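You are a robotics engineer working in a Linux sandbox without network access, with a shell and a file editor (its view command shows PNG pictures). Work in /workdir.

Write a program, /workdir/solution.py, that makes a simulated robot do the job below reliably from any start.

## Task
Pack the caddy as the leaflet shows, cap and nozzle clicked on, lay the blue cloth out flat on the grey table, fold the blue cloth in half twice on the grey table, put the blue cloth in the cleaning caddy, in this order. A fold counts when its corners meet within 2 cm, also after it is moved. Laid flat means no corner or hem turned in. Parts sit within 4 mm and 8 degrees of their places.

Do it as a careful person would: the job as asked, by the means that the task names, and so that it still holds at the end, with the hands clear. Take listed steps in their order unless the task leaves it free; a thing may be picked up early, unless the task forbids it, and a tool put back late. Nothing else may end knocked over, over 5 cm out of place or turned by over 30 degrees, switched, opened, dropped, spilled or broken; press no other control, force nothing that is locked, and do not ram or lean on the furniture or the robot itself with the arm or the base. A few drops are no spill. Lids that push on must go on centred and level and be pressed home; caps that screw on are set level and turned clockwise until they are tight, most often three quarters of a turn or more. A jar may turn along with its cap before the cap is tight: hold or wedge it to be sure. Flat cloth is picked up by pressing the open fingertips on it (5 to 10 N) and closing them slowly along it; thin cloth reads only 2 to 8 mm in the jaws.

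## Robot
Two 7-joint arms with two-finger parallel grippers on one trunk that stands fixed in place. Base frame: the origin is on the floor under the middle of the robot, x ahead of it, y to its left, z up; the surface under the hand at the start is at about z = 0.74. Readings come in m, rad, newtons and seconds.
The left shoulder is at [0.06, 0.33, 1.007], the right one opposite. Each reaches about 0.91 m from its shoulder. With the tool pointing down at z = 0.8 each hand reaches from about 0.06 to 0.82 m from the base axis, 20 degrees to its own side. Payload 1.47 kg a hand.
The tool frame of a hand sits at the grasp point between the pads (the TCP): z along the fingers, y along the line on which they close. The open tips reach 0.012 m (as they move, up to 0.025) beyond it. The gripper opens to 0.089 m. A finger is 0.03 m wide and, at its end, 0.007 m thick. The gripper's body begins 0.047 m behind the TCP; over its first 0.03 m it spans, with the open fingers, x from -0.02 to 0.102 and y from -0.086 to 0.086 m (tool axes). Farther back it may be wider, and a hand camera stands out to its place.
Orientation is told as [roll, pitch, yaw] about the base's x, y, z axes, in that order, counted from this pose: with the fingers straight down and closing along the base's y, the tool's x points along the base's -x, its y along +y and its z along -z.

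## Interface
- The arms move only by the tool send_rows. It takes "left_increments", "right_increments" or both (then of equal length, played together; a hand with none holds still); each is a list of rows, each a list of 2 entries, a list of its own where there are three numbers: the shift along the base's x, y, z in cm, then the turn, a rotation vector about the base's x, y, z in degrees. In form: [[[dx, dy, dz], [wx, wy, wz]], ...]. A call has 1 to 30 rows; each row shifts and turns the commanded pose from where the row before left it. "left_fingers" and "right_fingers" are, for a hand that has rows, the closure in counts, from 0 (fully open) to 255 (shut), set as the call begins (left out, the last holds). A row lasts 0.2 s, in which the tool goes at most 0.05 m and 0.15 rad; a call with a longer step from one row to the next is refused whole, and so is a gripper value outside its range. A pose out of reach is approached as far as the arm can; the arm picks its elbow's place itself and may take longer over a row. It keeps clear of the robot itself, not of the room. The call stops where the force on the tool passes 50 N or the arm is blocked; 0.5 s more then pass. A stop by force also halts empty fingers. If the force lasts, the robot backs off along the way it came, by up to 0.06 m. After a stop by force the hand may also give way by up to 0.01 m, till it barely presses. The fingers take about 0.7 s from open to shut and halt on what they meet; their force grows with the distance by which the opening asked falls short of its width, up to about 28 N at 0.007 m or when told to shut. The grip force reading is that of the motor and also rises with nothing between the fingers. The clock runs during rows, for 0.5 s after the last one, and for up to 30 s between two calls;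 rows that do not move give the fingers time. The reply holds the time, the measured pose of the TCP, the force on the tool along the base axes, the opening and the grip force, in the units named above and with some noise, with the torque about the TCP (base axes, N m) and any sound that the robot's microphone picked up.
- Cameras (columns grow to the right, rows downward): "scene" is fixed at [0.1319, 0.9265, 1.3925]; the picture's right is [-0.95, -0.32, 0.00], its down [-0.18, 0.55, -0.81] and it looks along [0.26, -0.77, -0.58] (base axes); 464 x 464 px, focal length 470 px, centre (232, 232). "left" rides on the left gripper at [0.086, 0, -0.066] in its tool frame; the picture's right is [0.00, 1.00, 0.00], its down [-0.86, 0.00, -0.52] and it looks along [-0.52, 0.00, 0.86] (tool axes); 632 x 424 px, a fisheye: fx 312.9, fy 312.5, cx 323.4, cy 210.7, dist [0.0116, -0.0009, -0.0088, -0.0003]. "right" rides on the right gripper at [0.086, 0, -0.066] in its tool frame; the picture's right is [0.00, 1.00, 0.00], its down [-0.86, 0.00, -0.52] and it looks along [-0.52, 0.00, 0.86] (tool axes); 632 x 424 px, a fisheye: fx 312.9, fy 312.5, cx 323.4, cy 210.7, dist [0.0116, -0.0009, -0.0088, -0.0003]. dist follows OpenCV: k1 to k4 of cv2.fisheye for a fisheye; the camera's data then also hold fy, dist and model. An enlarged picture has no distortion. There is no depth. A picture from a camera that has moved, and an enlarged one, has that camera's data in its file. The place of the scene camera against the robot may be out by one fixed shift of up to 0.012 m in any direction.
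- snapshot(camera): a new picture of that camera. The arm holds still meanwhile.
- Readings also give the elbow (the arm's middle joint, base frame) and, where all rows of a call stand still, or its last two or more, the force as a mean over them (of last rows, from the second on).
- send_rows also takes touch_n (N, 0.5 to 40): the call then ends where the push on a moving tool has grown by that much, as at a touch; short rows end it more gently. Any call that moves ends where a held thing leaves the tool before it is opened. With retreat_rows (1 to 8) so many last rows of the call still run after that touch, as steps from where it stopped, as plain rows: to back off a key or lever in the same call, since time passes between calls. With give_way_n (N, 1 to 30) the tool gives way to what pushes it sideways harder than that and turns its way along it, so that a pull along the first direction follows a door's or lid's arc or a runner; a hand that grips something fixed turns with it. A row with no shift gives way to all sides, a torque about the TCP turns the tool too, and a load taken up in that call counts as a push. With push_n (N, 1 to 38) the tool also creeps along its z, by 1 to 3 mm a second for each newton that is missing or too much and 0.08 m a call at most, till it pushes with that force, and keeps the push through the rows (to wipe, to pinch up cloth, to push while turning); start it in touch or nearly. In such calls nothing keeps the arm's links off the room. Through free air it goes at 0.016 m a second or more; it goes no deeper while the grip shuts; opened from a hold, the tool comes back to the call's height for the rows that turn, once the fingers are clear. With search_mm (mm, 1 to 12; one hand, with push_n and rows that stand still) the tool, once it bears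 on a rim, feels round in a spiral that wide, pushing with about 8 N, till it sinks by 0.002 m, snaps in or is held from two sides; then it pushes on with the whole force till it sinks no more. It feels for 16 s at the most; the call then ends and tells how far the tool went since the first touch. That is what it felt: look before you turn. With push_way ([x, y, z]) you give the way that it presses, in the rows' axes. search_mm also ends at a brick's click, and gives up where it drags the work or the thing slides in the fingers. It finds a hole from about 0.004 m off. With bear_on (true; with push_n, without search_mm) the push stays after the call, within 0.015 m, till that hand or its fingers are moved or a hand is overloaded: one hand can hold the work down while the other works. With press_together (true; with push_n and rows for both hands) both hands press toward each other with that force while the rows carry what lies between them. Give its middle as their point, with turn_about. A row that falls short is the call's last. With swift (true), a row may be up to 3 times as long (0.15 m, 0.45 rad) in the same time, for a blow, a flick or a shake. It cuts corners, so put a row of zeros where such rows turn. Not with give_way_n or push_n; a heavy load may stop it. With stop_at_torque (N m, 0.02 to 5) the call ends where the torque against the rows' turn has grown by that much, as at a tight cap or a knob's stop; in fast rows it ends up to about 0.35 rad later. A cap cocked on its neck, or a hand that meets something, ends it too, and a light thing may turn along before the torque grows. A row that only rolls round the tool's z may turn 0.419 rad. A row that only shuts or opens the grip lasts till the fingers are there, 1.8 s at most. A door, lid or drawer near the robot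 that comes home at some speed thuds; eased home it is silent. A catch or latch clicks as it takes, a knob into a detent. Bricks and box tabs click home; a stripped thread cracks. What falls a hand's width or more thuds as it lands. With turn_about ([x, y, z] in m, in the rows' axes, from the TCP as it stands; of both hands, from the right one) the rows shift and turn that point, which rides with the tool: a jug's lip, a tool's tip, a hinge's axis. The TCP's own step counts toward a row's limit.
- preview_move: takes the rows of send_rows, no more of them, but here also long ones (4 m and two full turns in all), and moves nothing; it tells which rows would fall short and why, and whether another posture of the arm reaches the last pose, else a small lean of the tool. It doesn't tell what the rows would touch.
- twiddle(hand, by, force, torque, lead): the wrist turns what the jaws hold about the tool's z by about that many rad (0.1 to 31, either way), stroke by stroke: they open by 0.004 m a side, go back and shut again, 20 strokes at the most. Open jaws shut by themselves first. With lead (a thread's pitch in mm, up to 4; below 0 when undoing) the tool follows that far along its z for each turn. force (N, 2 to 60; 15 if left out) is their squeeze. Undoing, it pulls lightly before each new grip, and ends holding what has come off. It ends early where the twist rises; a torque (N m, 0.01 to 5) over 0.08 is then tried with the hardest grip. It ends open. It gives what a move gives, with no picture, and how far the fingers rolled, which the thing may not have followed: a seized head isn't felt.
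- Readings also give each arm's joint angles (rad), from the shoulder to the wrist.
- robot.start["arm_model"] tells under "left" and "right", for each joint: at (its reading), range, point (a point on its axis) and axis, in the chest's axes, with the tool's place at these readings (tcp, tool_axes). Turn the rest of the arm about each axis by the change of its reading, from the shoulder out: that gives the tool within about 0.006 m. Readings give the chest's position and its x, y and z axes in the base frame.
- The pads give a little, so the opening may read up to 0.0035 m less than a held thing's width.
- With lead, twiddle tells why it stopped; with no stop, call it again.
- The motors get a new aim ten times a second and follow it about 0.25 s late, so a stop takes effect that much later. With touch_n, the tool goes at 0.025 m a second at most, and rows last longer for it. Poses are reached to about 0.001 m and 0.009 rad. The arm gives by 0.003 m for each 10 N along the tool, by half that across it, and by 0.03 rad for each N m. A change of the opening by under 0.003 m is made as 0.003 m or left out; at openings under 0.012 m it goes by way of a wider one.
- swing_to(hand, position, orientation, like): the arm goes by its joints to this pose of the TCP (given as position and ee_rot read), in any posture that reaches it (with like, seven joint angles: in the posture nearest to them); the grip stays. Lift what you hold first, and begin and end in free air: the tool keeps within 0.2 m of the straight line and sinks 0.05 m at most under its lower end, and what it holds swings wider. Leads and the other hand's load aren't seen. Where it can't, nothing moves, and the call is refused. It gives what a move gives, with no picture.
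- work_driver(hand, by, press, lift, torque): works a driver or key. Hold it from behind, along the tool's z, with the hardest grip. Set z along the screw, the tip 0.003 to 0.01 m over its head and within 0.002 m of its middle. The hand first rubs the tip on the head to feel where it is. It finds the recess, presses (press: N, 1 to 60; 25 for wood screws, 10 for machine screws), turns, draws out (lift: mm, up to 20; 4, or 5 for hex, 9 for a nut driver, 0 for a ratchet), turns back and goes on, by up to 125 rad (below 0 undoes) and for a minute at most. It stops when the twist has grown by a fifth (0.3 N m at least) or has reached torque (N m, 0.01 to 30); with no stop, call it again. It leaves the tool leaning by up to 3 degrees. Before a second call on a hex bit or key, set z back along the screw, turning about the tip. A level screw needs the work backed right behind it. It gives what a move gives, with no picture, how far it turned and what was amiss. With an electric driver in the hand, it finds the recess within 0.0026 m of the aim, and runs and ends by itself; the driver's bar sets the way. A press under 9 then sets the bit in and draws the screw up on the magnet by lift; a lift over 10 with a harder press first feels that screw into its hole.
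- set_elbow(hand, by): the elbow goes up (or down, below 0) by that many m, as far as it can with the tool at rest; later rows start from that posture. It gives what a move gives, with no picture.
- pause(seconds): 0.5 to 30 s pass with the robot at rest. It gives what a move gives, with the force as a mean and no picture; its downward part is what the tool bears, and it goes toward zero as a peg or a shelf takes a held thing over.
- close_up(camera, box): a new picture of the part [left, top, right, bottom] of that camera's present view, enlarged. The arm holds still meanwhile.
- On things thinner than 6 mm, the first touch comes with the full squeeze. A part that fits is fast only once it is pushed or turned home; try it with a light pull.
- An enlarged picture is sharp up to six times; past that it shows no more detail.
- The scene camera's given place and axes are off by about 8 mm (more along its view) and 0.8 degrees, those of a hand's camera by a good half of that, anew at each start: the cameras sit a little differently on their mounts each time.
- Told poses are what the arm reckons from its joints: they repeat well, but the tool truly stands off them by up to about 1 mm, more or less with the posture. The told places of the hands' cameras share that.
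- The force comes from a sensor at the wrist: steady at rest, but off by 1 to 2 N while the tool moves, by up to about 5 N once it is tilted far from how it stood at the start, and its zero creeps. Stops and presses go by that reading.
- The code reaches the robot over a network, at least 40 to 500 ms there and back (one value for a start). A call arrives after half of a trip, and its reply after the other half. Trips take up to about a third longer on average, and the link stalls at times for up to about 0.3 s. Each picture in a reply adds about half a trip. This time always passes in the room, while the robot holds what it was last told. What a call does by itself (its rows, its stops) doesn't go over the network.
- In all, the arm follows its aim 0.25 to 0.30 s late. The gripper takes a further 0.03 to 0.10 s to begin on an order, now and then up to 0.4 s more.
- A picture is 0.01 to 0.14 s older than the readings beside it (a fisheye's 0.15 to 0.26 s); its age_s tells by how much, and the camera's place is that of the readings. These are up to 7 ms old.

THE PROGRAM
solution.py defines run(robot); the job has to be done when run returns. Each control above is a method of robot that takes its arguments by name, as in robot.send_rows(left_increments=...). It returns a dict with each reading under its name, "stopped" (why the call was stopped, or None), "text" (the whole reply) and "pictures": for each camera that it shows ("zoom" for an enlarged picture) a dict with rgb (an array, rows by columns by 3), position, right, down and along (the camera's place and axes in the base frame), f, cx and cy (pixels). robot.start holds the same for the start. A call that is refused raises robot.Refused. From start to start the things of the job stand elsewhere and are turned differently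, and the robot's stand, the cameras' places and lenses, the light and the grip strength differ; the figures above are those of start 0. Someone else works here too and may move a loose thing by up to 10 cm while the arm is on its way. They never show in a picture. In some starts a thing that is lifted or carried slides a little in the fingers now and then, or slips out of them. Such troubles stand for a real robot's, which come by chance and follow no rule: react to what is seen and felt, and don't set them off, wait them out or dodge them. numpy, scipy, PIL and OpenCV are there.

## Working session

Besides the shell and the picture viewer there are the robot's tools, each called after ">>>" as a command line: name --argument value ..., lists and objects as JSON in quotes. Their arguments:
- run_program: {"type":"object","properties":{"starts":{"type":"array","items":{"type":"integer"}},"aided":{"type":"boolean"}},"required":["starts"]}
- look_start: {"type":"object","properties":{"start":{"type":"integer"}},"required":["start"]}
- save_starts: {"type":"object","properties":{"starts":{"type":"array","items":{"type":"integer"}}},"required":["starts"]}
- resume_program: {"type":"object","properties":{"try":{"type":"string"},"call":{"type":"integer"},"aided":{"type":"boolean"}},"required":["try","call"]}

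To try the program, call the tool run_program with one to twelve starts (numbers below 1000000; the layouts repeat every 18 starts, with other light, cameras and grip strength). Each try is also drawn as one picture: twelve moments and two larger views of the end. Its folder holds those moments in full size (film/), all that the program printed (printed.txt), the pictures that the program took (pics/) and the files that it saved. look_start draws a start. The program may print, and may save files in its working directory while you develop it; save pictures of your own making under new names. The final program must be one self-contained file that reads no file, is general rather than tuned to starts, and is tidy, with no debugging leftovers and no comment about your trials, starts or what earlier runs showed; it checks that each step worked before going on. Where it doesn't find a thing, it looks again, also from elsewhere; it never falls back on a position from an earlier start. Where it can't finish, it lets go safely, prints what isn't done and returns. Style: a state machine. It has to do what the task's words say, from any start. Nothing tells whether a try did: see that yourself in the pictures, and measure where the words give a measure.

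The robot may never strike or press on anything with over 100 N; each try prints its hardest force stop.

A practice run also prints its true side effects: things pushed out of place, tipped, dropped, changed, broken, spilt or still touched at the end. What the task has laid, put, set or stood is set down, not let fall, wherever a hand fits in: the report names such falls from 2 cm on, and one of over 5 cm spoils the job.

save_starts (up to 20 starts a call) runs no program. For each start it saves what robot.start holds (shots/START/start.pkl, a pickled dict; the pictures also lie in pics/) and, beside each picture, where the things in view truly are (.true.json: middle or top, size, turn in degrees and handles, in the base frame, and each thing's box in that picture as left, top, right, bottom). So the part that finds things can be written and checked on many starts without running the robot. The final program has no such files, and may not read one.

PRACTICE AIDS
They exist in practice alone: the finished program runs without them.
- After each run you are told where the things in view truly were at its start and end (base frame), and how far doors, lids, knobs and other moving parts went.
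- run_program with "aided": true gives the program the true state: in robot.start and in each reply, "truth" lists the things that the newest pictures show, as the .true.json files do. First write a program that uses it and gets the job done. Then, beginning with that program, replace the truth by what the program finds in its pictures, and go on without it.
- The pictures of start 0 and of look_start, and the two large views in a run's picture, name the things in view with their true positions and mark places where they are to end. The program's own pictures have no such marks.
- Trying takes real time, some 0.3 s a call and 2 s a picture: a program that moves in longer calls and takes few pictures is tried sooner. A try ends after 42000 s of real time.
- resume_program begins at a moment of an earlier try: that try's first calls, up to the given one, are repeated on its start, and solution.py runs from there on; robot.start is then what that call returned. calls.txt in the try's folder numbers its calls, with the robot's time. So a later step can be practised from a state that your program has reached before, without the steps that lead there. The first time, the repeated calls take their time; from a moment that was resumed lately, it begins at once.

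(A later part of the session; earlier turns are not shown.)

```bash
cd /workdir && cat src/g_pack.py
```

```text
# ---------------------------------------------------------------- moving about

class GiveUp(Exception):
    """The job can't be finished; the message says why."""


def overhead(x, y, z=1.16, lean=31):
    """The pose that has the hand's camera over that point; at the usual lean it looks straight down."""
    R = tool_axes(0.0, np.radians(lean))
    return np.array([x, y, z]) - R @ [0.086, 0, -0.066], R


def is_low(R):
    """Whether a hand turned like that sees what is before it at a grazing angle."""
    return R[2, 2] > -0.62 or R[2, 0] < -0.3


LOAD_HEADROOM = 0.045
PARKED = {hand: (np.array([0.25, 0.64 * side, 1.02]), tool_axes(0.6 * side)) for hand, side in SIDE.items()}
LOOKOUTS = [(0.42, 0.33), (0.58, 0.2), (0.34, 0.0), (0.42, -0.4), (0.58, -0.15), (0.34, 0.47), (0.52, 0.5),
            (0.5, -0.58)]


class Worker:
    """What every stage of the job needs: safe travel, looking round, and a count of attempts."""

    def __init__(self, robot):
        self.body = Body(robot)
        self.cameras = Cameras(self.body)
        self.room = Room([arm.shoulder for arm in self.body.arms.values()])
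        self.attempts = Counter()

    def attempt(self, what, limit):
        self.attempts[what] += 1
        if self.attempts[what] > limit:
            raise GiveUp(f"could not {what}")
        return self.attempts[what]

    def go(self, routes, step=Body.STEP, gap=None, **options):
        gaps = None if gap is None else dict.fromkeys(routes, gap)
        return self.body.follow(self.body.through(routes, step), gaps, **options)

    def shift(self, hands, shifts, step=Body.STEP, gap=None, **options):
        """Moves the hands through places that are given from where each of them is."""
        routes = {hand: [(self.body.at(hand) + shift, None) for shift in shifts] for hand in hands}
        return self.go(routes, step, gap, **options)

    def route(self, hand, p, R, obstacles, load):
        """Poses from here to there, raised wherever the hand would pass too close over something; a load gets more
        room, since it may swing down between the pads."""
        way = [self.body.pose(hand)] + self.body.way_round(hand, p, R, 12)
        places, turns = (np.array(column) for column in zip(*way))
        points = np.concatenate(hand_shape(0.03, max(self.body.gap(hand), 0.03) if load is not None else FULL_GAP))
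        points, headroom = (points, 0.02) if load is None else (np.r_[points, load], LOAD_HEADROOM)
        lifts = np.maximum(headroom - obstacles.clearance(places, turns, points, 0.02), 0)
        lifts = np.max([np.roll(np.pad(lifts, 1), by) for by in (-1, 0, 1)], axis=0)[1:-1]
        return list(zip(places + lifts[:, None] * UP, turns)) + [(p, R)]

    def change_posture(self, hand, p, R):
        """Lifts the hand well clear and swings the arm into its usual posture on the way to a pose."""
        def aloft(p, R):
            places = np.linspace(at_height(p, 1.02), [0.42, 0.25 * SIDE[hand], 1.02], 6)
            arm = self.body.arms[hand]
            return places[np.minimum(arm.slack(arm.postures(places, np.array([R] * 6))), 0.25).argmax()], R

        here, turned = self.body.pose(hand)
        if here[2] < 1.0:
            rising = [(at_height(here, max(here[2], 0.93)), None), aloft(here, turned)]
            self.go({hand: rising})
        self.body.swing(hand, *aloft(p, R))

    def path_to(self, hand, p, R, obstacles, load):
        path = self.body.rows_along(hand, self.route(hand, p, R, obstacles, load)) + [(p, R)] * 2
        if self.body.keeps_posture(hand, path):
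            return path
        self.change_posture(hand, p, R)
        return self.body.rows_along(hand, self.route(hand, p, R, obstacles, load)) + [(p, R)] * 2

    def travel(self, goals, load=None, but=(), gaps=None):
        """Takes hands to poses clear of everything known, and tells whether they got there."""
        away = {hand: goal for hand, goal in goals.items() if not self.body.is_at(hand, *goal)}
        gaps = gaps or {}
        paths = {hand: [goals[hand]] * 2 for hand, gap in gaps.items() if abs(self.body.gap(hand) - gap) > 0.003}
        if away:
            obstacles = Obstacles(self.room.heights(but))
            paths |= {hand: self.path_to(hand, *goal, obstacles, load) for hand, goal in away.items()}
        if paths and self.body.follow(paths, {hand: gap for hand, gap in gaps.items() if hand in paths})["stopped"]:
            return False
        for hand, goal in goals.items():
            if not self.body.is_at(hand, *goal, 0.005) and self.body.is_at(hand, *goal, 0.03):
                self.body.move(hand, *goal)
        return all(self.body.is_at(hand, *goal, 0.005) for hand, goal in goals.items())

    def park(self, hand):
        if not self.body.is_at(hand, *PARKED[hand], 0.03):
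            self.travel({hand: PARKED[hand]}, gaps={hand: FULL_GAP})

    def look_down_on(self, x, y):
        hand = "left" if y >= 0 else "right"
        if SIDE[hand] * self.body.at(other(hand))[1] > -0.3 or abs(y) < 0.1:
            self.park(other(hand))
        self.travel({hand: overhead(x, y)}, gaps={hand: FULL_GAP})
        return self.cameras.look(hand)

    def see_slab(self, slab, view, hidden=False):
        """Finds the caddy or the board anew in a wide view; what is packed in the caddy moves with it."""
        rough = spot_slab(slab, view, self.room)
        laid = fit_slab(rough, view, self.room.hides(view) | hidden)
        if rough.score > 0.45 and laid.score > 0.55:
            self.room.lay(laid)
        return rough.score > 0.45 and laid.score > 0.55

    def confirm_slab(self, slab, view, hidden):
        """Tells whether a view shows the caddy or the board about where it was, and notes its exact place."""
        laid = fit_slab(self.room.slabs[slab], view, self.room.hides(view) | hidden)
        if laid.score > 0.55:
            self.room.lay(laid)
        return laid.score > 0.55

    def push_board(self, side, costs, distance):
        """Pushes against one of the board's long sides with the shut fingers of the left hand, at the best of those
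        places along it."""
        board, arm, ways = self.room.slabs[BOARD], self.body.arms["left"], list(product(costs, (1, -1)))
        p = np.array([at_height(board.place([side * 0.064, along, 0]), TABLE + 0.032) for along, _ in ways])
        R = np.array([tool_axes(board.yaw + flip * np.pi / 2) for _, flip in ways])
        clear = Obstacles(self.room.heights()).clearance(p, R, np.concatenate(hand_shape(0, 0)), 0.0025) > 0
        best = np.argmax(np.minimum(arm.slack(arm.postures(p, R)), 0.3) + clear - [costs[along] for along, _ in ways])
        p, R, push = p[best], R[best], -side * heading(board.yaw)
        self.park("right")
        if not self.travel({"left": (p + 0.035 * UP, R)}, gaps={"left": 0}):
            return
        if not self.body.move("left", p, R, step=0.005, touch_n=4)["stopped"]:
            self.body.move("left", p + distance * push, R, step=0.005, touch_n=15)
        self.go({"left": [(p, R), (p + 0.06 * UP, R)]})

    def see_parts(self, view):
        """Notes where the loose parts are, and gives all their sightings. A standing brush hardly shows from above,
        so the board's hole counts as a sighting of it, to be checked from close by like any other."""
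        found = [matches[0] for matches in sightings(set(PARTS) - self.room.packed, view, self.room)]
        if BOARD in self.room.slabs and not self.attempts["carry the brush"]:
            in_hole = at_height(self.room.slabs[BOARD].centre, HOLE_FLOOR + BRUSH.length / 2)
            found.append(Placed(BRUSH, in_hole, UP, 0.48))
        for placed in sorted(found, key=lambda placed: merit(placed) - self.room.doubt(placed)):
            if merit(placed) - self.room.doubt(placed) > 0.3:
                self.room.parts[placed.part] = placed
        return found


# ---------------------------------------------------------------- packing the caddy

STEM_PROBES = 0.0012 * np.array([(0, 0), (-2, 0), (2, 0), (-1, 1.7), (1, -1.7), (-1, -1.7), (1, 1.7), (-4, 0), (4, 0),
                                 (-6, 0), (6, 0), (-3, 1.7), (-3, -1.7), (3, 1.7), (3, -1.7), (-8, 0), (8, 0)])


class Packer(Worker):
    """The states that take the five parts to their places, in the leaflet's order."""

    def __init__(self, robot):
        super().__init__(robot)
        self.part = self.trip = self.held = None
        self.failed, self.false_leads, self.clicked = [], [], False

    def look_round(self):
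        """Learns how the cameras sit and finds the caddy, the board, the parts and the cloth."""
        self.travel({hand: overhead(0.57, 0.22 * side) for hand, side in SIDE.items()}, gaps=BOTH_OPEN)
        far = {hand: self.cameras.calibrate(hand) for hand in HANDS}
        self.travel({"left": overhead(*LOOKOUTS[0]), "right": overhead(*LOOKOUTS[3])})
        near = {hand: self.cameras.look(hand) for hand in HANDS}
        for slab, hand in ((CADDY, "right"), (BOARD, "left")):
            any(self.see_slab(slab, view) for view in (near[hand], far[hand], far[other(hand)]))
        for view in (*near.values(), *far.values()):
            self.room.see_cloth(view)
        self.see_parts(far["left"])
        self.see_parts(near["left"])
        return self.next_part if CADDY in self.room.slabs else self.find_caddy

    def find_caddy(self):
        x, y = LOOKOUTS[(2 + self.attempt("find the caddy", 6)) % len(LOOKOUTS)]
        return self.next_part if self.see_slab(CADDY, self.look_down_on(x, y)) else self.find_caddy

    def next_part(self):
        part = next((part for part in PARTS if part not in self.room.packed), None)
        if part is not self.part:
            self.part, self.failed, self.false_leads = part, [], []
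        if part is None:
            return self.after_packing
        return self.reach_for_part if part is SPRAY and part in self.room.parts else self.find_part

    def find_part(self):
        """Looks from above, first near where the part was last seen and then from elsewhere."""
        last = self.room.parts.get(self.part)
        near = np.array(LOOKOUTS[0]) if last is None else last.centre[:2]
        self.attempt(f"find the {self.part.name}", 8)

        def promise(placed):
            misled = sum(np.linalg.norm((placed.centre - lead)[:2]) < 0.02 for lead in self.false_leads)
            return merit(placed) - 0.2 * misled

        for x, y in sorted(LOOKOUTS, key=lambda lookout: np.linalg.norm(lookout - near)):
            view = self.look_down_on(x, y)
            self.see_slab(BOARD if y > 0 else CADDY, view)
            self.room.see_cloth(view)
            leads = [placed for placed in self.see_parts(view) if placed.part is self.part and promise(placed) > 0.33]
            if leads:
                self.room.parts[self.part] = max(
                    leads, key=lambda placed: promise(placed) - min(np.linalg.norm(placed.centre[:2] - near), 0.3))
                return self.reach_for_part
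        self.false_leads = []
        return self.find_part

    def see_seated(self, view):
        """The part at its place in the caddy, if that is what the picture shows."""
        self.confirm_slab(CADDY, view, seat_of(self.part, self.room).cover(view))
        seen = fit_outline(seat_of(self.part, self.room), view, np.eye(3) / 0.003, np.eye(3)[:2] / 0.02,
                           floor=CADDY_TOP + 0.003)
        return seen if seen.score > 0.4 and self.is_seated(seen) else None

    def see_part(self, hand, expected):
        """The exact place of the part, looked for where it should be and then in the whole view."""
        def promise(place):
            placed, rough_score = place
            return placed.score + 1.5 * rough_score - 2.5 * min(np.linalg.norm(placed.centre - expected.centre), 0.1)

        for points in (expected.rings(), None):
            view = self.cameras.look(hand, points, 0.025)
            if np.linalg.norm(expected.centre - seat_of(self.part, self.room).centre) < 0.045:
                seen = self.see_seated(view)
                if seen is not None:
                    return seen
            rivals = {self.part, CAP} if self.part is SPRAY else {self.part}
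            leads = [m for m in sightings(rivals, view, self.room, expected.centre) if m[0].part is self.part]
            leads = leads[:3] + [by_edges(expected, view, self.room)] * (points is not None)
            places = [(pin_down(matches, view, self.room), matches[0].score) for matches in leads if matches]
            best, _ = max(places, key=promise, default=(replace(expected, score=0.0), 0))
            if self.part is BRUSH:
                best = self.see_brush_askew(best, expected, view) or best
            if best.score > self.part.fair_fit:
                self.see_surroundings(view, best)
                return best if points is not None else replace(best, score=0.0)
        return None

    def see_brush_askew(self, best, expected, view):
        """The brush as it leans in the board's or the caddy's hole, unless the best fit has it upright in there."""
        for slab, own in ((BOARD, np.zeros(3)), (CADDY, [*HOLES[BRUSH][:2], 0])):
            laid = self.room.slabs.get(slab)
            near = laid is not None and np.linalg.norm((laid.place(own) - expected.centre)[:2]) < 0.04
            if near and self.confirm_slab(slab, view, best.cover(view)):
                hole = self.room.slabs[slab].place(own)
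                if best.score > BRUSH.fair_fit and best.tilt < 0.1 and np.linalg.norm((best.centre - hole)[:2]) < 0.005:
                    return None
                askew = askew_in(hole, BRUSH, view)
                return askew if askew.score > best.score - 0.03 and askew.tilt > 0.1 else None
        return None

    def see_surroundings(self, view, seen):
        """Sets right what a close view of a part shows of the board and of the other loose parts."""
        if BOARD in self.room.slabs:
            self.confirm_slab(BOARD, view, seen.cover(view))
        for part in set(self.room.parts) - self.room.packed - {seen.part}:
            if ruled_out(self.room.parts[part], view, seen):
                del self.room.parts[part]

    def plan(self):
        patience = 1 - min(self.attempts[f"move the {self.part.name} on"], 3) / 3
        return Planner(self.body, self.room, self.part, self.failed).plan(self.room.parts[self.part], patience)

    def reach_for_part(self):
        """Brings a hand before the part and has a close look; goes on when the plan still holds after it."""
        self.attempt(f"reach the {self.part.name}", 16)
        expected, trip = self.room.parts[self.part], self.plan()
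        if trip is None:
            hand = "left" if expected.centre[1] > 0 else "right"
            goal = self.viewpoint(hand, expected.centre)
        else:
            hand, goal = trip.hand, (stand_off(trip.pick.p, trip.pick.R), trip.pick.R)
        self.park(other(hand))
        if not self.travel({hand: goal}, gaps={hand: FULL_GAP}) and trip is not None:
< truncated lines 280-307 >
...), 0.4) - 0.02 * effort)
        return p[best], R[best]

    def make_room(self):
        """Pushes the board a little away from a part that lies too close to it for a finger."""
        placed, board = self.room.parts[self.part], self.room.slabs.get(BOARD)
        self.attempt(f"get at the {self.part.name}", 3)
        beside = board is not None and (np.abs(board.own(placed.centre)[:2]) < BOARD.outline[2, :2] + 0.05).all()
        if not beside or placed.centre[2] - placed.part.rise(placed.axis) > TABLE + 0.006:
            return self.find_part
        x, y, _ = board.own(placed.centre)
        places = [y + way * (placed.part.length / 2 + apart) for way, apart in product((-1, 1), (0.025, 0.05))]
        self.push_board(np.sign(x), {along: abs(along - y) + 5 * along ** 2 for along in places}, 0.034)
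        return self.find_part

    def is_seated(self, placed):
        seat = seat_of(placed.part, self.room)
        return np.linalg.norm(placed.centre - seat.centre) < 0.005 and angle(placed.axis, seat.axis) < 0.12

    def holds_part(self):
        width = self.trip.grip.width(self.part)
        return 0.7 * width < self.body.gap(self.trip.hand) < width + 0.003

    def grasp_part(self):
        hand, pick, placed = self.trip.hand, self.trip.pick, self.room.parts[self.part]
        self.attempt(f"pick up the {self.part.name}", 9)
        before = pick.p - 0.03 * pick.R[:, 2]
        self.go({hand: [(stand_off(pick.p, pick.R), pick.R), (before, None)]}, 0.015, pick.opening)
        self.body.move(hand, pick.p, pick.R, step=0.005, touch_n=4)
        if self.body.is_at(hand, pick.p, pick.R, 0.0025):
            self.body.still([hand], 1, {hand: 0})
            if self.holds_part():
                p, R = self.body.pose(hand)
                self.held = Placed(self.part, (placed.centre - p) @ R * [1, 0, 1], unit(placed.axis @ R * [1, 0, 1]))
                return self.carry_part
        self.failed.append((hand, pick.p, pick.R))
        self.let_go(hand, pick.opening)
        return self.reach_for_part

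    def let_go(self, hand, opening):
        p, R = self.body.pose(hand)
        self.body.still([hand], 1, {hand: opening})
        self.go({hand: [(p - 0.03 * R[:, 2], R), (stand_off(p, R, 0.01), R)]}, 0.015)

    def in_hand(self):
        p, R = self.body.pose(self.trip.hand)
        return Placed(self.part, p + R @ self.held.centre, R @ self.held.axis)

    def pose_for(self, target, R):
        """The tool pose, turned as little as may be from R, that has the held part at the target."""
        axis = R @ self.held.axis
        R = turn(unit(np.cross(axis, target.axis)) * angle(axis, target.axis)) @ R
        return target.centre - R @ self.held.centre, R

    def carry_to(self, p, R):
        return self.travel({self.trip.hand: (p, R)}, self.held.rings(8).reshape(-1, 3), but=(self.part,))

    def carry_part(self):
        """Takes the part before its seat or over its stopover; a low hand first has a look at the seat from above."""
        trip, hand = self.trip, self.trip.hand
        self.attempt(f"carry the {self.part.name}", 14)
        if trip.final and is_low(trip.place.R):
            camera_side = azimuth_of(np.cross(UP, trip.place.R[:, 1]))
            R = np.array([tool_axes(camera_side, lean) for lean in (0.35, 0.1, -0.15, -0.35)])
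            mouth, arm = trip.target.at(ENTRY[self.part]), self.body.arms[hand]
            p = mouth - R @ [0.05, 0, 0.12]
            steepest = np.minimum(arm.slack(arm.postures(p, R)), 0.08).argmax()
            arrived = self.carry_to(p[steepest], R[steepest])
            if arrived and self.holds_part() and not self.see_seat(self.cameras.look(hand, mouth, 0.075)):
                return self.find_seat
        target = seat_of(self.part, self.room) if trip.final else trip.target
        p, R = self.pose_for(target, trip.place.R)
        goal = stand_off(p, R, ENTRY[self.part] + 0.02) if trip.final else p + LOAD_HEADROOM * UP
        arrived = self.holds_part() and self.carry_to(goal, R)
        if not self.holds_part():
            return self.part_dropped
        if not arrived:
            self.failed.append((hand, trip.place.p, trip.place.R))
            return self.replan_carry(well_held=not self.body.has_bumped(hand))
        return self.aim_part if trip.final else self.set_part_down

    def replan_carry(self, well_held=True):
        """Finds another end for the trip; a part that is badly held or won't go in is put down, to be taken afresh."""
        to_seat = well_held and self.attempts[f"seat the {self.part.name}"] % 3 != 2 and self.base_is_packed()
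        trip = Planner(self.body, self.room, self.part, self.failed).onward(self.trip, to_seat)
        if trip is None:
            raise GiveUp(f"found nowhere to put the {self.part.name}")
        self.trip = trip
        return self.carry_part

    def base_is_packed(self):
        return self.part not in BASES or BASES[self.part][0] in self.room.packed

    def part_dropped(self):
        below = at_height(self.in_hand().centre, TABLE + self.part.radius)
        self.room.parts[self.part] = Placed(self.part, below, heading(0))
        self.false_leads, self.held = [], None
        return self.find_part

    def feel_down(self, hand, p, R):
        """Lowers the hand towards a pose till it meets something, and tells how far above the pose that was."""
        self.body.move(hand, p - 0.002 * UP, R, step=0.003, touch_n=3)
        return self.body.at(hand)[2] - p[2]

    def press(self, hand, force, rows, **options):
        """Bears down with that force, and notes the click of a part that goes home."""
        reply = self.body.still([hand], rows, push_n=force, push_way=[0, 0, -1], **options)
        self.clicked |= any(sound in reply["text"] for sound in ("snap", "click"))

    def set_part_down(self):
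        hand, target = self.trip.hand, self.trip.target
        self.attempts[f"move the {self.part.name} on"] += 1
        p, R = self.pose_for(target, self.trip.place.R)
        landed = self.body.move(hand, p + 0.012 * UP, R, step=0.005, touch_n=7)["stopped"]
        if not landed and self.feel_down(hand, p, R) < -0.0015:
            self.press(hand, 2, 2)
        self.release()
        return self.reach_for_part if self.base_is_packed() else self.next_part

    def release(self):
        self.room.parts[self.part], self.held = self.in_hand(), None
        self.let_go(self.trip.hand, self.trip.place.opening)

    def see_held(self, view):
        """Finds how the part sits in the fingers by now: it can only have slid and turned along the pads."""
        (p, R), expected = view.tool, self.in_hand()
        turns = np.array([R[:, 1] / 0.002, np.cross(expected.axis, R[:, 1]) / 0.015])
        seen = fit_outline(expected, view, R.T / [[0.0015], [0.0002], [0.0015]], turns)
        if seen.score > 0.45:
            self.held = Placed(self.part, (seen.centre - p) @ R, seen.axis @ R)
        return seen

    def see_seat(self, view):
        """Finds the caddy, or the bottle that takes the part, where it was expected."""
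        in_place = self.confirm_slab(CADDY, view, self.in_hand().cover(view))
        if self.part not in BASES:
            return in_place
        base = fit_outline(self.room.parts[BASES[self.part][0]], view, UP[None] / 0.0005, np.eye(3)[:2] / 0.01,
                           floor=CADDY_TOP + 0.003, hidden=self.in_hand().cover(view))
        if base.score > 0.5:
            self.room.parts[base.part] = base
        return base.score > 0.5 or in_place and shows_shoulder(base, view)

    def aim_part(self):
        """Looks at the part in the hand and at its seat, which may have been moved meanwhile."""
        hand, seat = self.trip.hand, seat_of(self.part, self.room)
        view = self.cameras.look(hand, np.concatenate([seat.rings(), self.in_hand().rings()]), 0.035)
        if self.see_held(view).score < 0.3 and self.part is CAP and wrong_way_round(self.in_hand(), view):
            return self.replan_carry(well_held=False)
        return self.seat_part if is_low(view.tool[1]) or self.see_seat(view) else self.find_seat

    def find_seat(self):
        """Looks for the caddy from high up, past the held part; a bottle that has left it is no longer packed."""
        hand, tries = self.trip.hand, self.attempt(f"see where the {self.part.name} goes", 6)
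        x, y = self.room.slabs[CADDY].centre[:2] + [-0.09, 0.07 * SIDE[hand] * (1 - tries % 2)]
        self.carry_to(*overhead(x, y, 1.2))
        view = self.cameras.look(hand)
        base, hidden = BASES[self.part][0] if self.part in BASES else None, self.in_hand().cover(view)
        found = self.see_slab(CADDY, view, hidden) or self.confirm_slab(CADDY, view, hidden)
        if found and base and not shows_shoulder(self.room.parts[base], view):
            self.room.packed.discard(base)
        return self.replan_carry if self.holds_part() else self.part_dropped

    def seat_part(self):
        """Feels the part into its place, searching round where it lands on the rim, and presses a push fit home."""
        hand, seat, entry = self.trip.hand, seat_of(self.part, self.room), ENTRY[self.part]
        tries, pushed_on = self.attempt(f"seat the {self.part.name}", 7), self.part in BASES
        p, R = self.pose_for(seat, self.trip.place.R)
        above = p + (entry + 0.008) * UP
        self.go({hand: [(above + 0.008 * UP, R), (above, None), (above, None)]}, 0.02)
        if not self.holds_part():
            return self.part_dropped

        def on_rim():
            return not self.clicked and self.body.at(hand)[2] - p[2] > 0.7 * entry

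        self.clicked = False
        if self.part is NOZZLE:
            met = self.find_stem(hand, p, R)
        else:
            met = self.feel_down(hand, p, R) > -0.0012 or not pushed_on
        if met and self.part is NOZZLE:
            self.push_home(hand)
        if met and (on_rim() or self.part is NOZZLE and not self.clicked):
            self.press(hand, 36 if pushed_on else 8, 3, search_mm=5)
        if met and pushed_on:
            self.push_home(hand)
        elif met and self.body.at(hand)[2] - p[2] > 0.0015:
            self.press(hand, 5, 2)
        if not met or on_rim():
            self.body.move(hand, above + 0.015 * UP, R, step=0.01)
            self.failed += [(hand, self.trip.place.p, self.trip.place.R)] * (tries > 1)
            return self.find_seat
        self.release()
        return self.check_seat

    def find_stem(self, hand, p, R):
        """Touches down round the aim till the nozzle sinks deeper at some places than at others, and leaves it at the
        middle of those: only there is its mouth over the stem. Pushed anywhere else, it would tip in the fingers."""
        def touch(place):
            z = p[2] + max(ENTRY[NOZZLE], *heights) + 0.004
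            self.go({hand: [(at_height(self.body.at(hand), z), R), (at_height(place, z), R)]})
            return self.feel_down(hand, place, R)

        forward = unit(at_height(R[:, 2] + 0.1 * R[:, 0], 0))
        todo = list(p + STEM_PROBES @ [forward, np.cross(UP, forward)])
        places, heights = [], []
        while todo and np.ptp(heights or 0) < 0.0012:
            place = todo.pop(0)
            height = touch(place) if heights else self.feel_down(hand, place, R)
            if height > 0.004:
                places, heights = places + [place], heights + [height]
            elif heights:
                todo = [other_place for other_place in todo if np.linalg.norm(other_place - place) > 0.007]
            else:
                return False
        deep = np.array(places)[np.array(heights) <= max(min(heights), max(heights) - 0.0009)]
        return np.allclose(deep, place) or touch(deep.mean(0)) > 0.004

    def push_home(self, hand):
        """Pushes hard unless the part has clicked already, and takes the load off again."""
        if not self.clicked:
            self.press(hand, 37, 6)
        if self.body.force(hand)[2] > 5:
            self.press(hand, 2, 2)

    def check_seat(self):
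        """Looks whether the part is in its place; for a push fit it is the click that counts."""
        hand, seat = self.trip.hand, seat_of(self.part, self.room)
        self.body.still([hand], 1, {hand: FULL_GAP})
        seen = self.see_seated(self.cameras.look(hand, seat.rings(), 0.04))
        if seen is None and self.part not in BASES:
            return self.reach_for_part
        self.room.parts[self.part] = seen or seat_of(self.part, self.room)
        return self.note_packed

    def note_packed(self):
        if self.part in BASES and not self.clicked:
            return self.press_home
        self.room.packed.add(self.part)
        self.clicked = False
        return self.next_part

    def press_home(self):
        """Sets a part that hasn't clicked yet upright between the pads, from two sides, and presses on its top."""
        hand, seat, arm = "right", seat_of(self.part, self.room), self.body.arms["right"]
        self.attempt(f"click the {self.part.name} on", 4)
        R = np.array([tool_axes(azimuth) for azimuth in np.arange(12) * np.pi / 6])
        width = 2 * self.part.radius
        p = seat.at(0.006) + tip_length(width) * UP
        slack = arm.slack(arm.postures(np.array([p] * 12), R))
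        best = np.argmax(np.min([np.roll(slack, by) for by in range(4)], axis=0))
        self.park("left")
        self.body.move(hand, self.body.at(hand) + 0.02 * UP)
        if not self.travel({hand: (p + 0.06 * UP, R[best])}, gaps={hand: FULL_GAP}):
            return self.reach_for_part
        for turned, last in ((R[best], False), (R[best - 3], True)):
            self.body.move(hand, p + 0.06 * UP, turned)
            if not self.body.move(hand, p + 0.004 * UP, turned, step=0.005, touch_n=4)["stopped"]:
                self.body.still([hand], 1, {hand: 0})
            is_there = abs(self.body.gap(hand) - width) < 0.004
            if is_there and last:
                self.press(hand, 18, 3)
                self.press(hand, 2, 2)
            self.let_go(hand, FULL_GAP)
            if not is_there:
                return self.find_base
        p = seat.at(self.part.length) + tip_length(0) * UP + 0.0035 * turned[:, 1] * (self.part is NOZZLE)
        self.body.move(hand, p + 0.025 * UP, gap=0, step=0.002)
        if self.feel_down(hand, p - 0.003 * UP, turned) > 0:
            self.push_home(hand)
            self.clicked |= abs(self.body.at(hand)[2] - p[2]) < 0.0015
        self.body.move(hand, p + 0.04 * UP, turned, step=0.02)
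        self.trip = replace(self.trip, hand=hand)
        return self.check_seat

    def find_base(self):
        """The fingers didn't find the part on its bottle: either the caddy has been moved, or the part has come off."""
        before = seat_of(self.part, self.room).centre
        self.see_slab(CADDY, self.look_down_on(*before[:2]))
        moved = np.linalg.norm(seat_of(self.part, self.room).centre - before) > 0.005
        return self.press_home if moved else self.find_part
```

```bash
cd /workdir && sed -n 275,312p src/g_pack.py && cat t/hy.py && cat t/ed.py && cat t/ld.py
```

```text
            goal = self.viewpoint(hand, expected.centre)
        else:
            hand, goal = trip.hand, (stand_off(trip.pick.p, trip.pick.R), trip.pick.R)
        self.park(other(hand))
        if not self.travel({hand: goal}, gaps={hand: FULL_GAP}) and trip is not None:
            self.failed.append((hand, trip.pick.p, trip.pick.R))
            return self.reach_for_part
        seen = self.see_part(hand, expected)
        if seen is None:
            self.false_leads.append(expected.centre)
            self.failed += [(hand, trip.pick.p, trip.pick.R)] if trip else []
            return self.find_part
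        self.room.parts[self.part] = seen
        if seen.score:
            self.false_leads = [lead for lead in self.false_leads if np.linalg.norm((lead - seen.centre)[:2]) > 0.02]
        if self.is_seated(seen):
            return self.note_packed
        self.trip = self.plan()
        if self.trip is None:
            return self.make_room if seen.score else self.reach_for_part
        pick = self.trip.pick
        is_before = self.trip.hand == hand and self.body.is_at(hand, stand_off(pick.p, pick.R), pick.R, 0.035)
        ready = seen.score and is_before
        return self.grasp_part if ready else self.reach_for_part

    def viewpoint(self, hand, point):
        """An easy pose from which the hand's camera has that point near the middle of its picture."""
        arm = self.body.arms[hand]
        R = np.array([tool_axes(azimuth, lean) for azimuth in np.arange(12) * np.pi / 6 for lean in (0.15, 0.5)])
        p = at_height(point, max(point[2], TABLE + 0.03)) - 0.12 * R[..., 2]
        q = arm.postures(p, R)
        effort = np.nan_to_num(np.abs(q - self.body.joints(hand)).sum(1))
        best = np.argmax(np.minimum(arm.slack(q), 0.4) - 0.02 * effort)
        return p[best], R[best]

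    def make_room(self):
        """Pushes the board a little away from a part that lies too close to it for a finger."""
        placed, board = self.room.parts[self.part], self.room.slabs.get(BOARD)
exec(open('/workdir/t/ld.py').read())
H=pickle.load(open('/workdir/t/held.pkl','rb'))
def hv(x):
    d=json.load(open(x['file'][:-4]+'.json')); d['rgb']=cv2.imread(x['file'])[:,:,::-1].copy()
    return View(d,x['tool'],x['mount'],x['grey'],x['gap'])
def fit(start,v,sp=.0015,sy=.0002):
    R=v.tool[1]; turns=np.array([R[:,1]/.002,np.cross(start.axis,R[:,1])/.015])
    return fit_outline(start,v,R.T/[[sp],[sy],[sp]],turns)
def sub(f,a,b,n=1):
    s=open(f).read(); assert s.count(a)>=1,(f,a); open(f,'w').write(s.replace(a,b) if n==0 else s.replace(a,b,n))
def func(f,name,new):
    """replace a def (method or function) by new text"""
    import re
    s=open(f).read(); m=re.search(r'^( *)def %s\('%name,s,re.M); assert m,(f,name); ind=len(m.group(1)); lines=s[m.start():].split('\n'); k=1
    while k<len(lines) and (not lines[k].strip() or len(lines[k])-len(lines[k].lstrip())>ind): k+=1
    while not lines[k-1].strip(): k-=1
    open(f,'w').write(s[:m.start()]+new.strip('\n')+'\n'+'\n'.join(lines[k:]))
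A,B,C,D,E,F,G,H=['/workdir/src/'+n+'.py' for n in('a_base','b_sight','c_parts','d_room','e_plan','f_cloth','g_pack','h_fold')]
import sys,glob,json,pickle,os,time
for _f in sorted(glob.glob('/workdir/src/[a-f]_*.py')):
    if 'old' not in _f: exec(compile(open(_f).read(),_f,'exec'))
np.set_printoptions(precision=4,suppress=True,linewidth=200)
def shots(run):
    calls=[]; last=None
    for c in pickle.load(open(f'/workdir/runs/{run}/calls.pkl','rb')):
        if 'left_position' in c[3]: last=c[3]
        if c[1] in('snapshot','close_up'): calls.append((c[0],c[1],c[2],{**(last or {}),**c[3]}))
    files=[f for f in sorted(glob.glob(f'/workdir/runs/{run}/pics/*.png'),key=lambda f:int(os.path.basename(f).split('_')[0])) if not os.path.basename(f).startswith('000_')]
    out=[]
    for c,f in zip(calls,files):
        d=json.load(open(f[:-4]+'.json')); d['rgb']=cv2.imread(f)[:,:,::-1].copy(); h=c[2]['camera']; r=c[3]
        pose=None if h=='scene' else (np.array(r[h+'_position']),Rotation.from_euler('xyz',r[h+'_ee_rot']).as_matrix()@TOOL_DOWN)
        out.append(dict(pic=d,hand=h,pose=pose,file=f,reading=r,n=c[0],args=c[2]))
    return out
def sample(img,px):
    px=np.asarray(px,np.float32); sh=px.shape[:-1]; p=px.reshape(-1,sh[-1],2)
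    return cv2.remap(img,p[...,0],p[...,1],cv2.INTER_LINEAR,borderMode=cv2.BORDER_REPLICATE).reshape(sh+img.shape[2:])
CAM=np.array([.0864,0,-.066])
def corrected(s,m):
    v=View(s['pic']); R=s['pose'][1]; v.origin=v.origin+R@m[:3]; v.axes=v.axes@turn(R@m[3:6]).T
    if len(m)>6: v.focal=v.focal*(1+m[6])
    return v

def calibrated(run,cache={}):
    S=shots(run); out={}
    for h in HANDS:
        own=[s for s in S if s['hand']==h]; grey=table_grey(View(own[0]['pic']))
        m0=rough_mount(View(own[0]['pic'],own[0]['pose'],grey=grey)); m,met=fine_mount([s['pic'] for s in own[3:5]],own[3]['pose'],m0,grey); out[h]=(m0,m,met,grey)
        for s in own: s['view']=View(s['pic'],s['pose'],m,grey)
    return S,out
NAMES=['screen spray','air blower','spray cap','blower nozzle','keyboard brush']
def partviews(S):
    out={n:[] for n in NAMES}; k=-1
    for s in S[10:]:
        if s['hand']=='right': k+=1
        else: out[NAMES[k]].append(s)
    return out
def load20(st):
    f=f'/workdir/t/c{st}.pkl'; S=shots(f'020_start{st}')
    if not os.path.exists(f): pickle.dump(calibrated(f'020_start{st}')[1],open(f,'wb'))
    o=pickle.load(open(f,'rb'))
    for s in S: s['view']=View(s['pic'],s['pose'],o[s['hand']][1],o[s['hand']][3])
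    return S,pickle.load(open(f'/workdir/runs/020_start{st}/T.pkl','rb'))
PN=dict(zip(NAMES,(SPRAY,BLOWER,CAP,NOZZLE,BRUSH)))
def overlay(v,p,size=500,margin=25):
    im=np.uint8(np.clip(v.rgb*140,0,255))[:,:,::-1].copy(); P,N=p.outline(v); off,fall=edge_offsets(v,p.part.edge_image(v,p.cover(v)),P,N,.0015)
    px=v.pixels(P); a=v.pixels(p.rings()).reshape(-1,2); lo,hi=a.min(0)-margin,a.max(0)+margin; w=(hi-lo).max(); lo=(lo+hi)/2-w/2; k=size/w
    im=cv2.warpAffine(im,np.float32([[k,0,-lo[0]*k],[0,k,-lo[1]*k]]),(size,size))
    for q,o,f in zip(px,off,fall): cv2.circle(im,tuple(np.int32((q-lo)*k+.5)),1,(255,255,255) if abs(o)<.0003 and f>.05 else (255,0,255) if f>.05 else (255,128,0),-1)
    return im
def tile(ims,cols,f='/workdir/v/a.png'):
    ims=ims+[0*ims[0]]*(-len(ims)%cols); cv2.imwrite(f,np.vstack([np.hstack(ims[i:i+cols]) for i in range(0,len(ims),cols)]))
def views(run):
    """call number -> (View, truth dict)"""
    V=pickle.load(open(f'/workdir/runs/{run}/views.pkl','rb')); S={s['n']:s for s in shots(run)}; out={}
    for n,h,tool,gap,m,g,T in V:
        v=View(S[n]['pic'],tool,m,g,gap); v.file=S[n]['file']; v.hand=h; out[n]=(v,{t['name']:t for t in (T or []) if 'centre' in t})
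    return out
def plain(v,size=400):
    im=np.uint8(np.clip(v.rgb*140,0,255))[:,:,::-1].copy(); k=size/max(im.shape[:2]); im=cv2.resize(im,None,fx=k,fy=k,interpolation=cv2.INTER_AREA)
    return cv2.copyMakeBorder(im,0,size-im.shape[0],0,size-im.shape[1],cv2.BORDER_CONSTANT)
def label(im,t): cv2.putText(im,str(t),(3,14),0,.5,(0,0,0),3); cv2.putText(im,str(t),(3,14),0,.5,(255,255,255),1); return im
```

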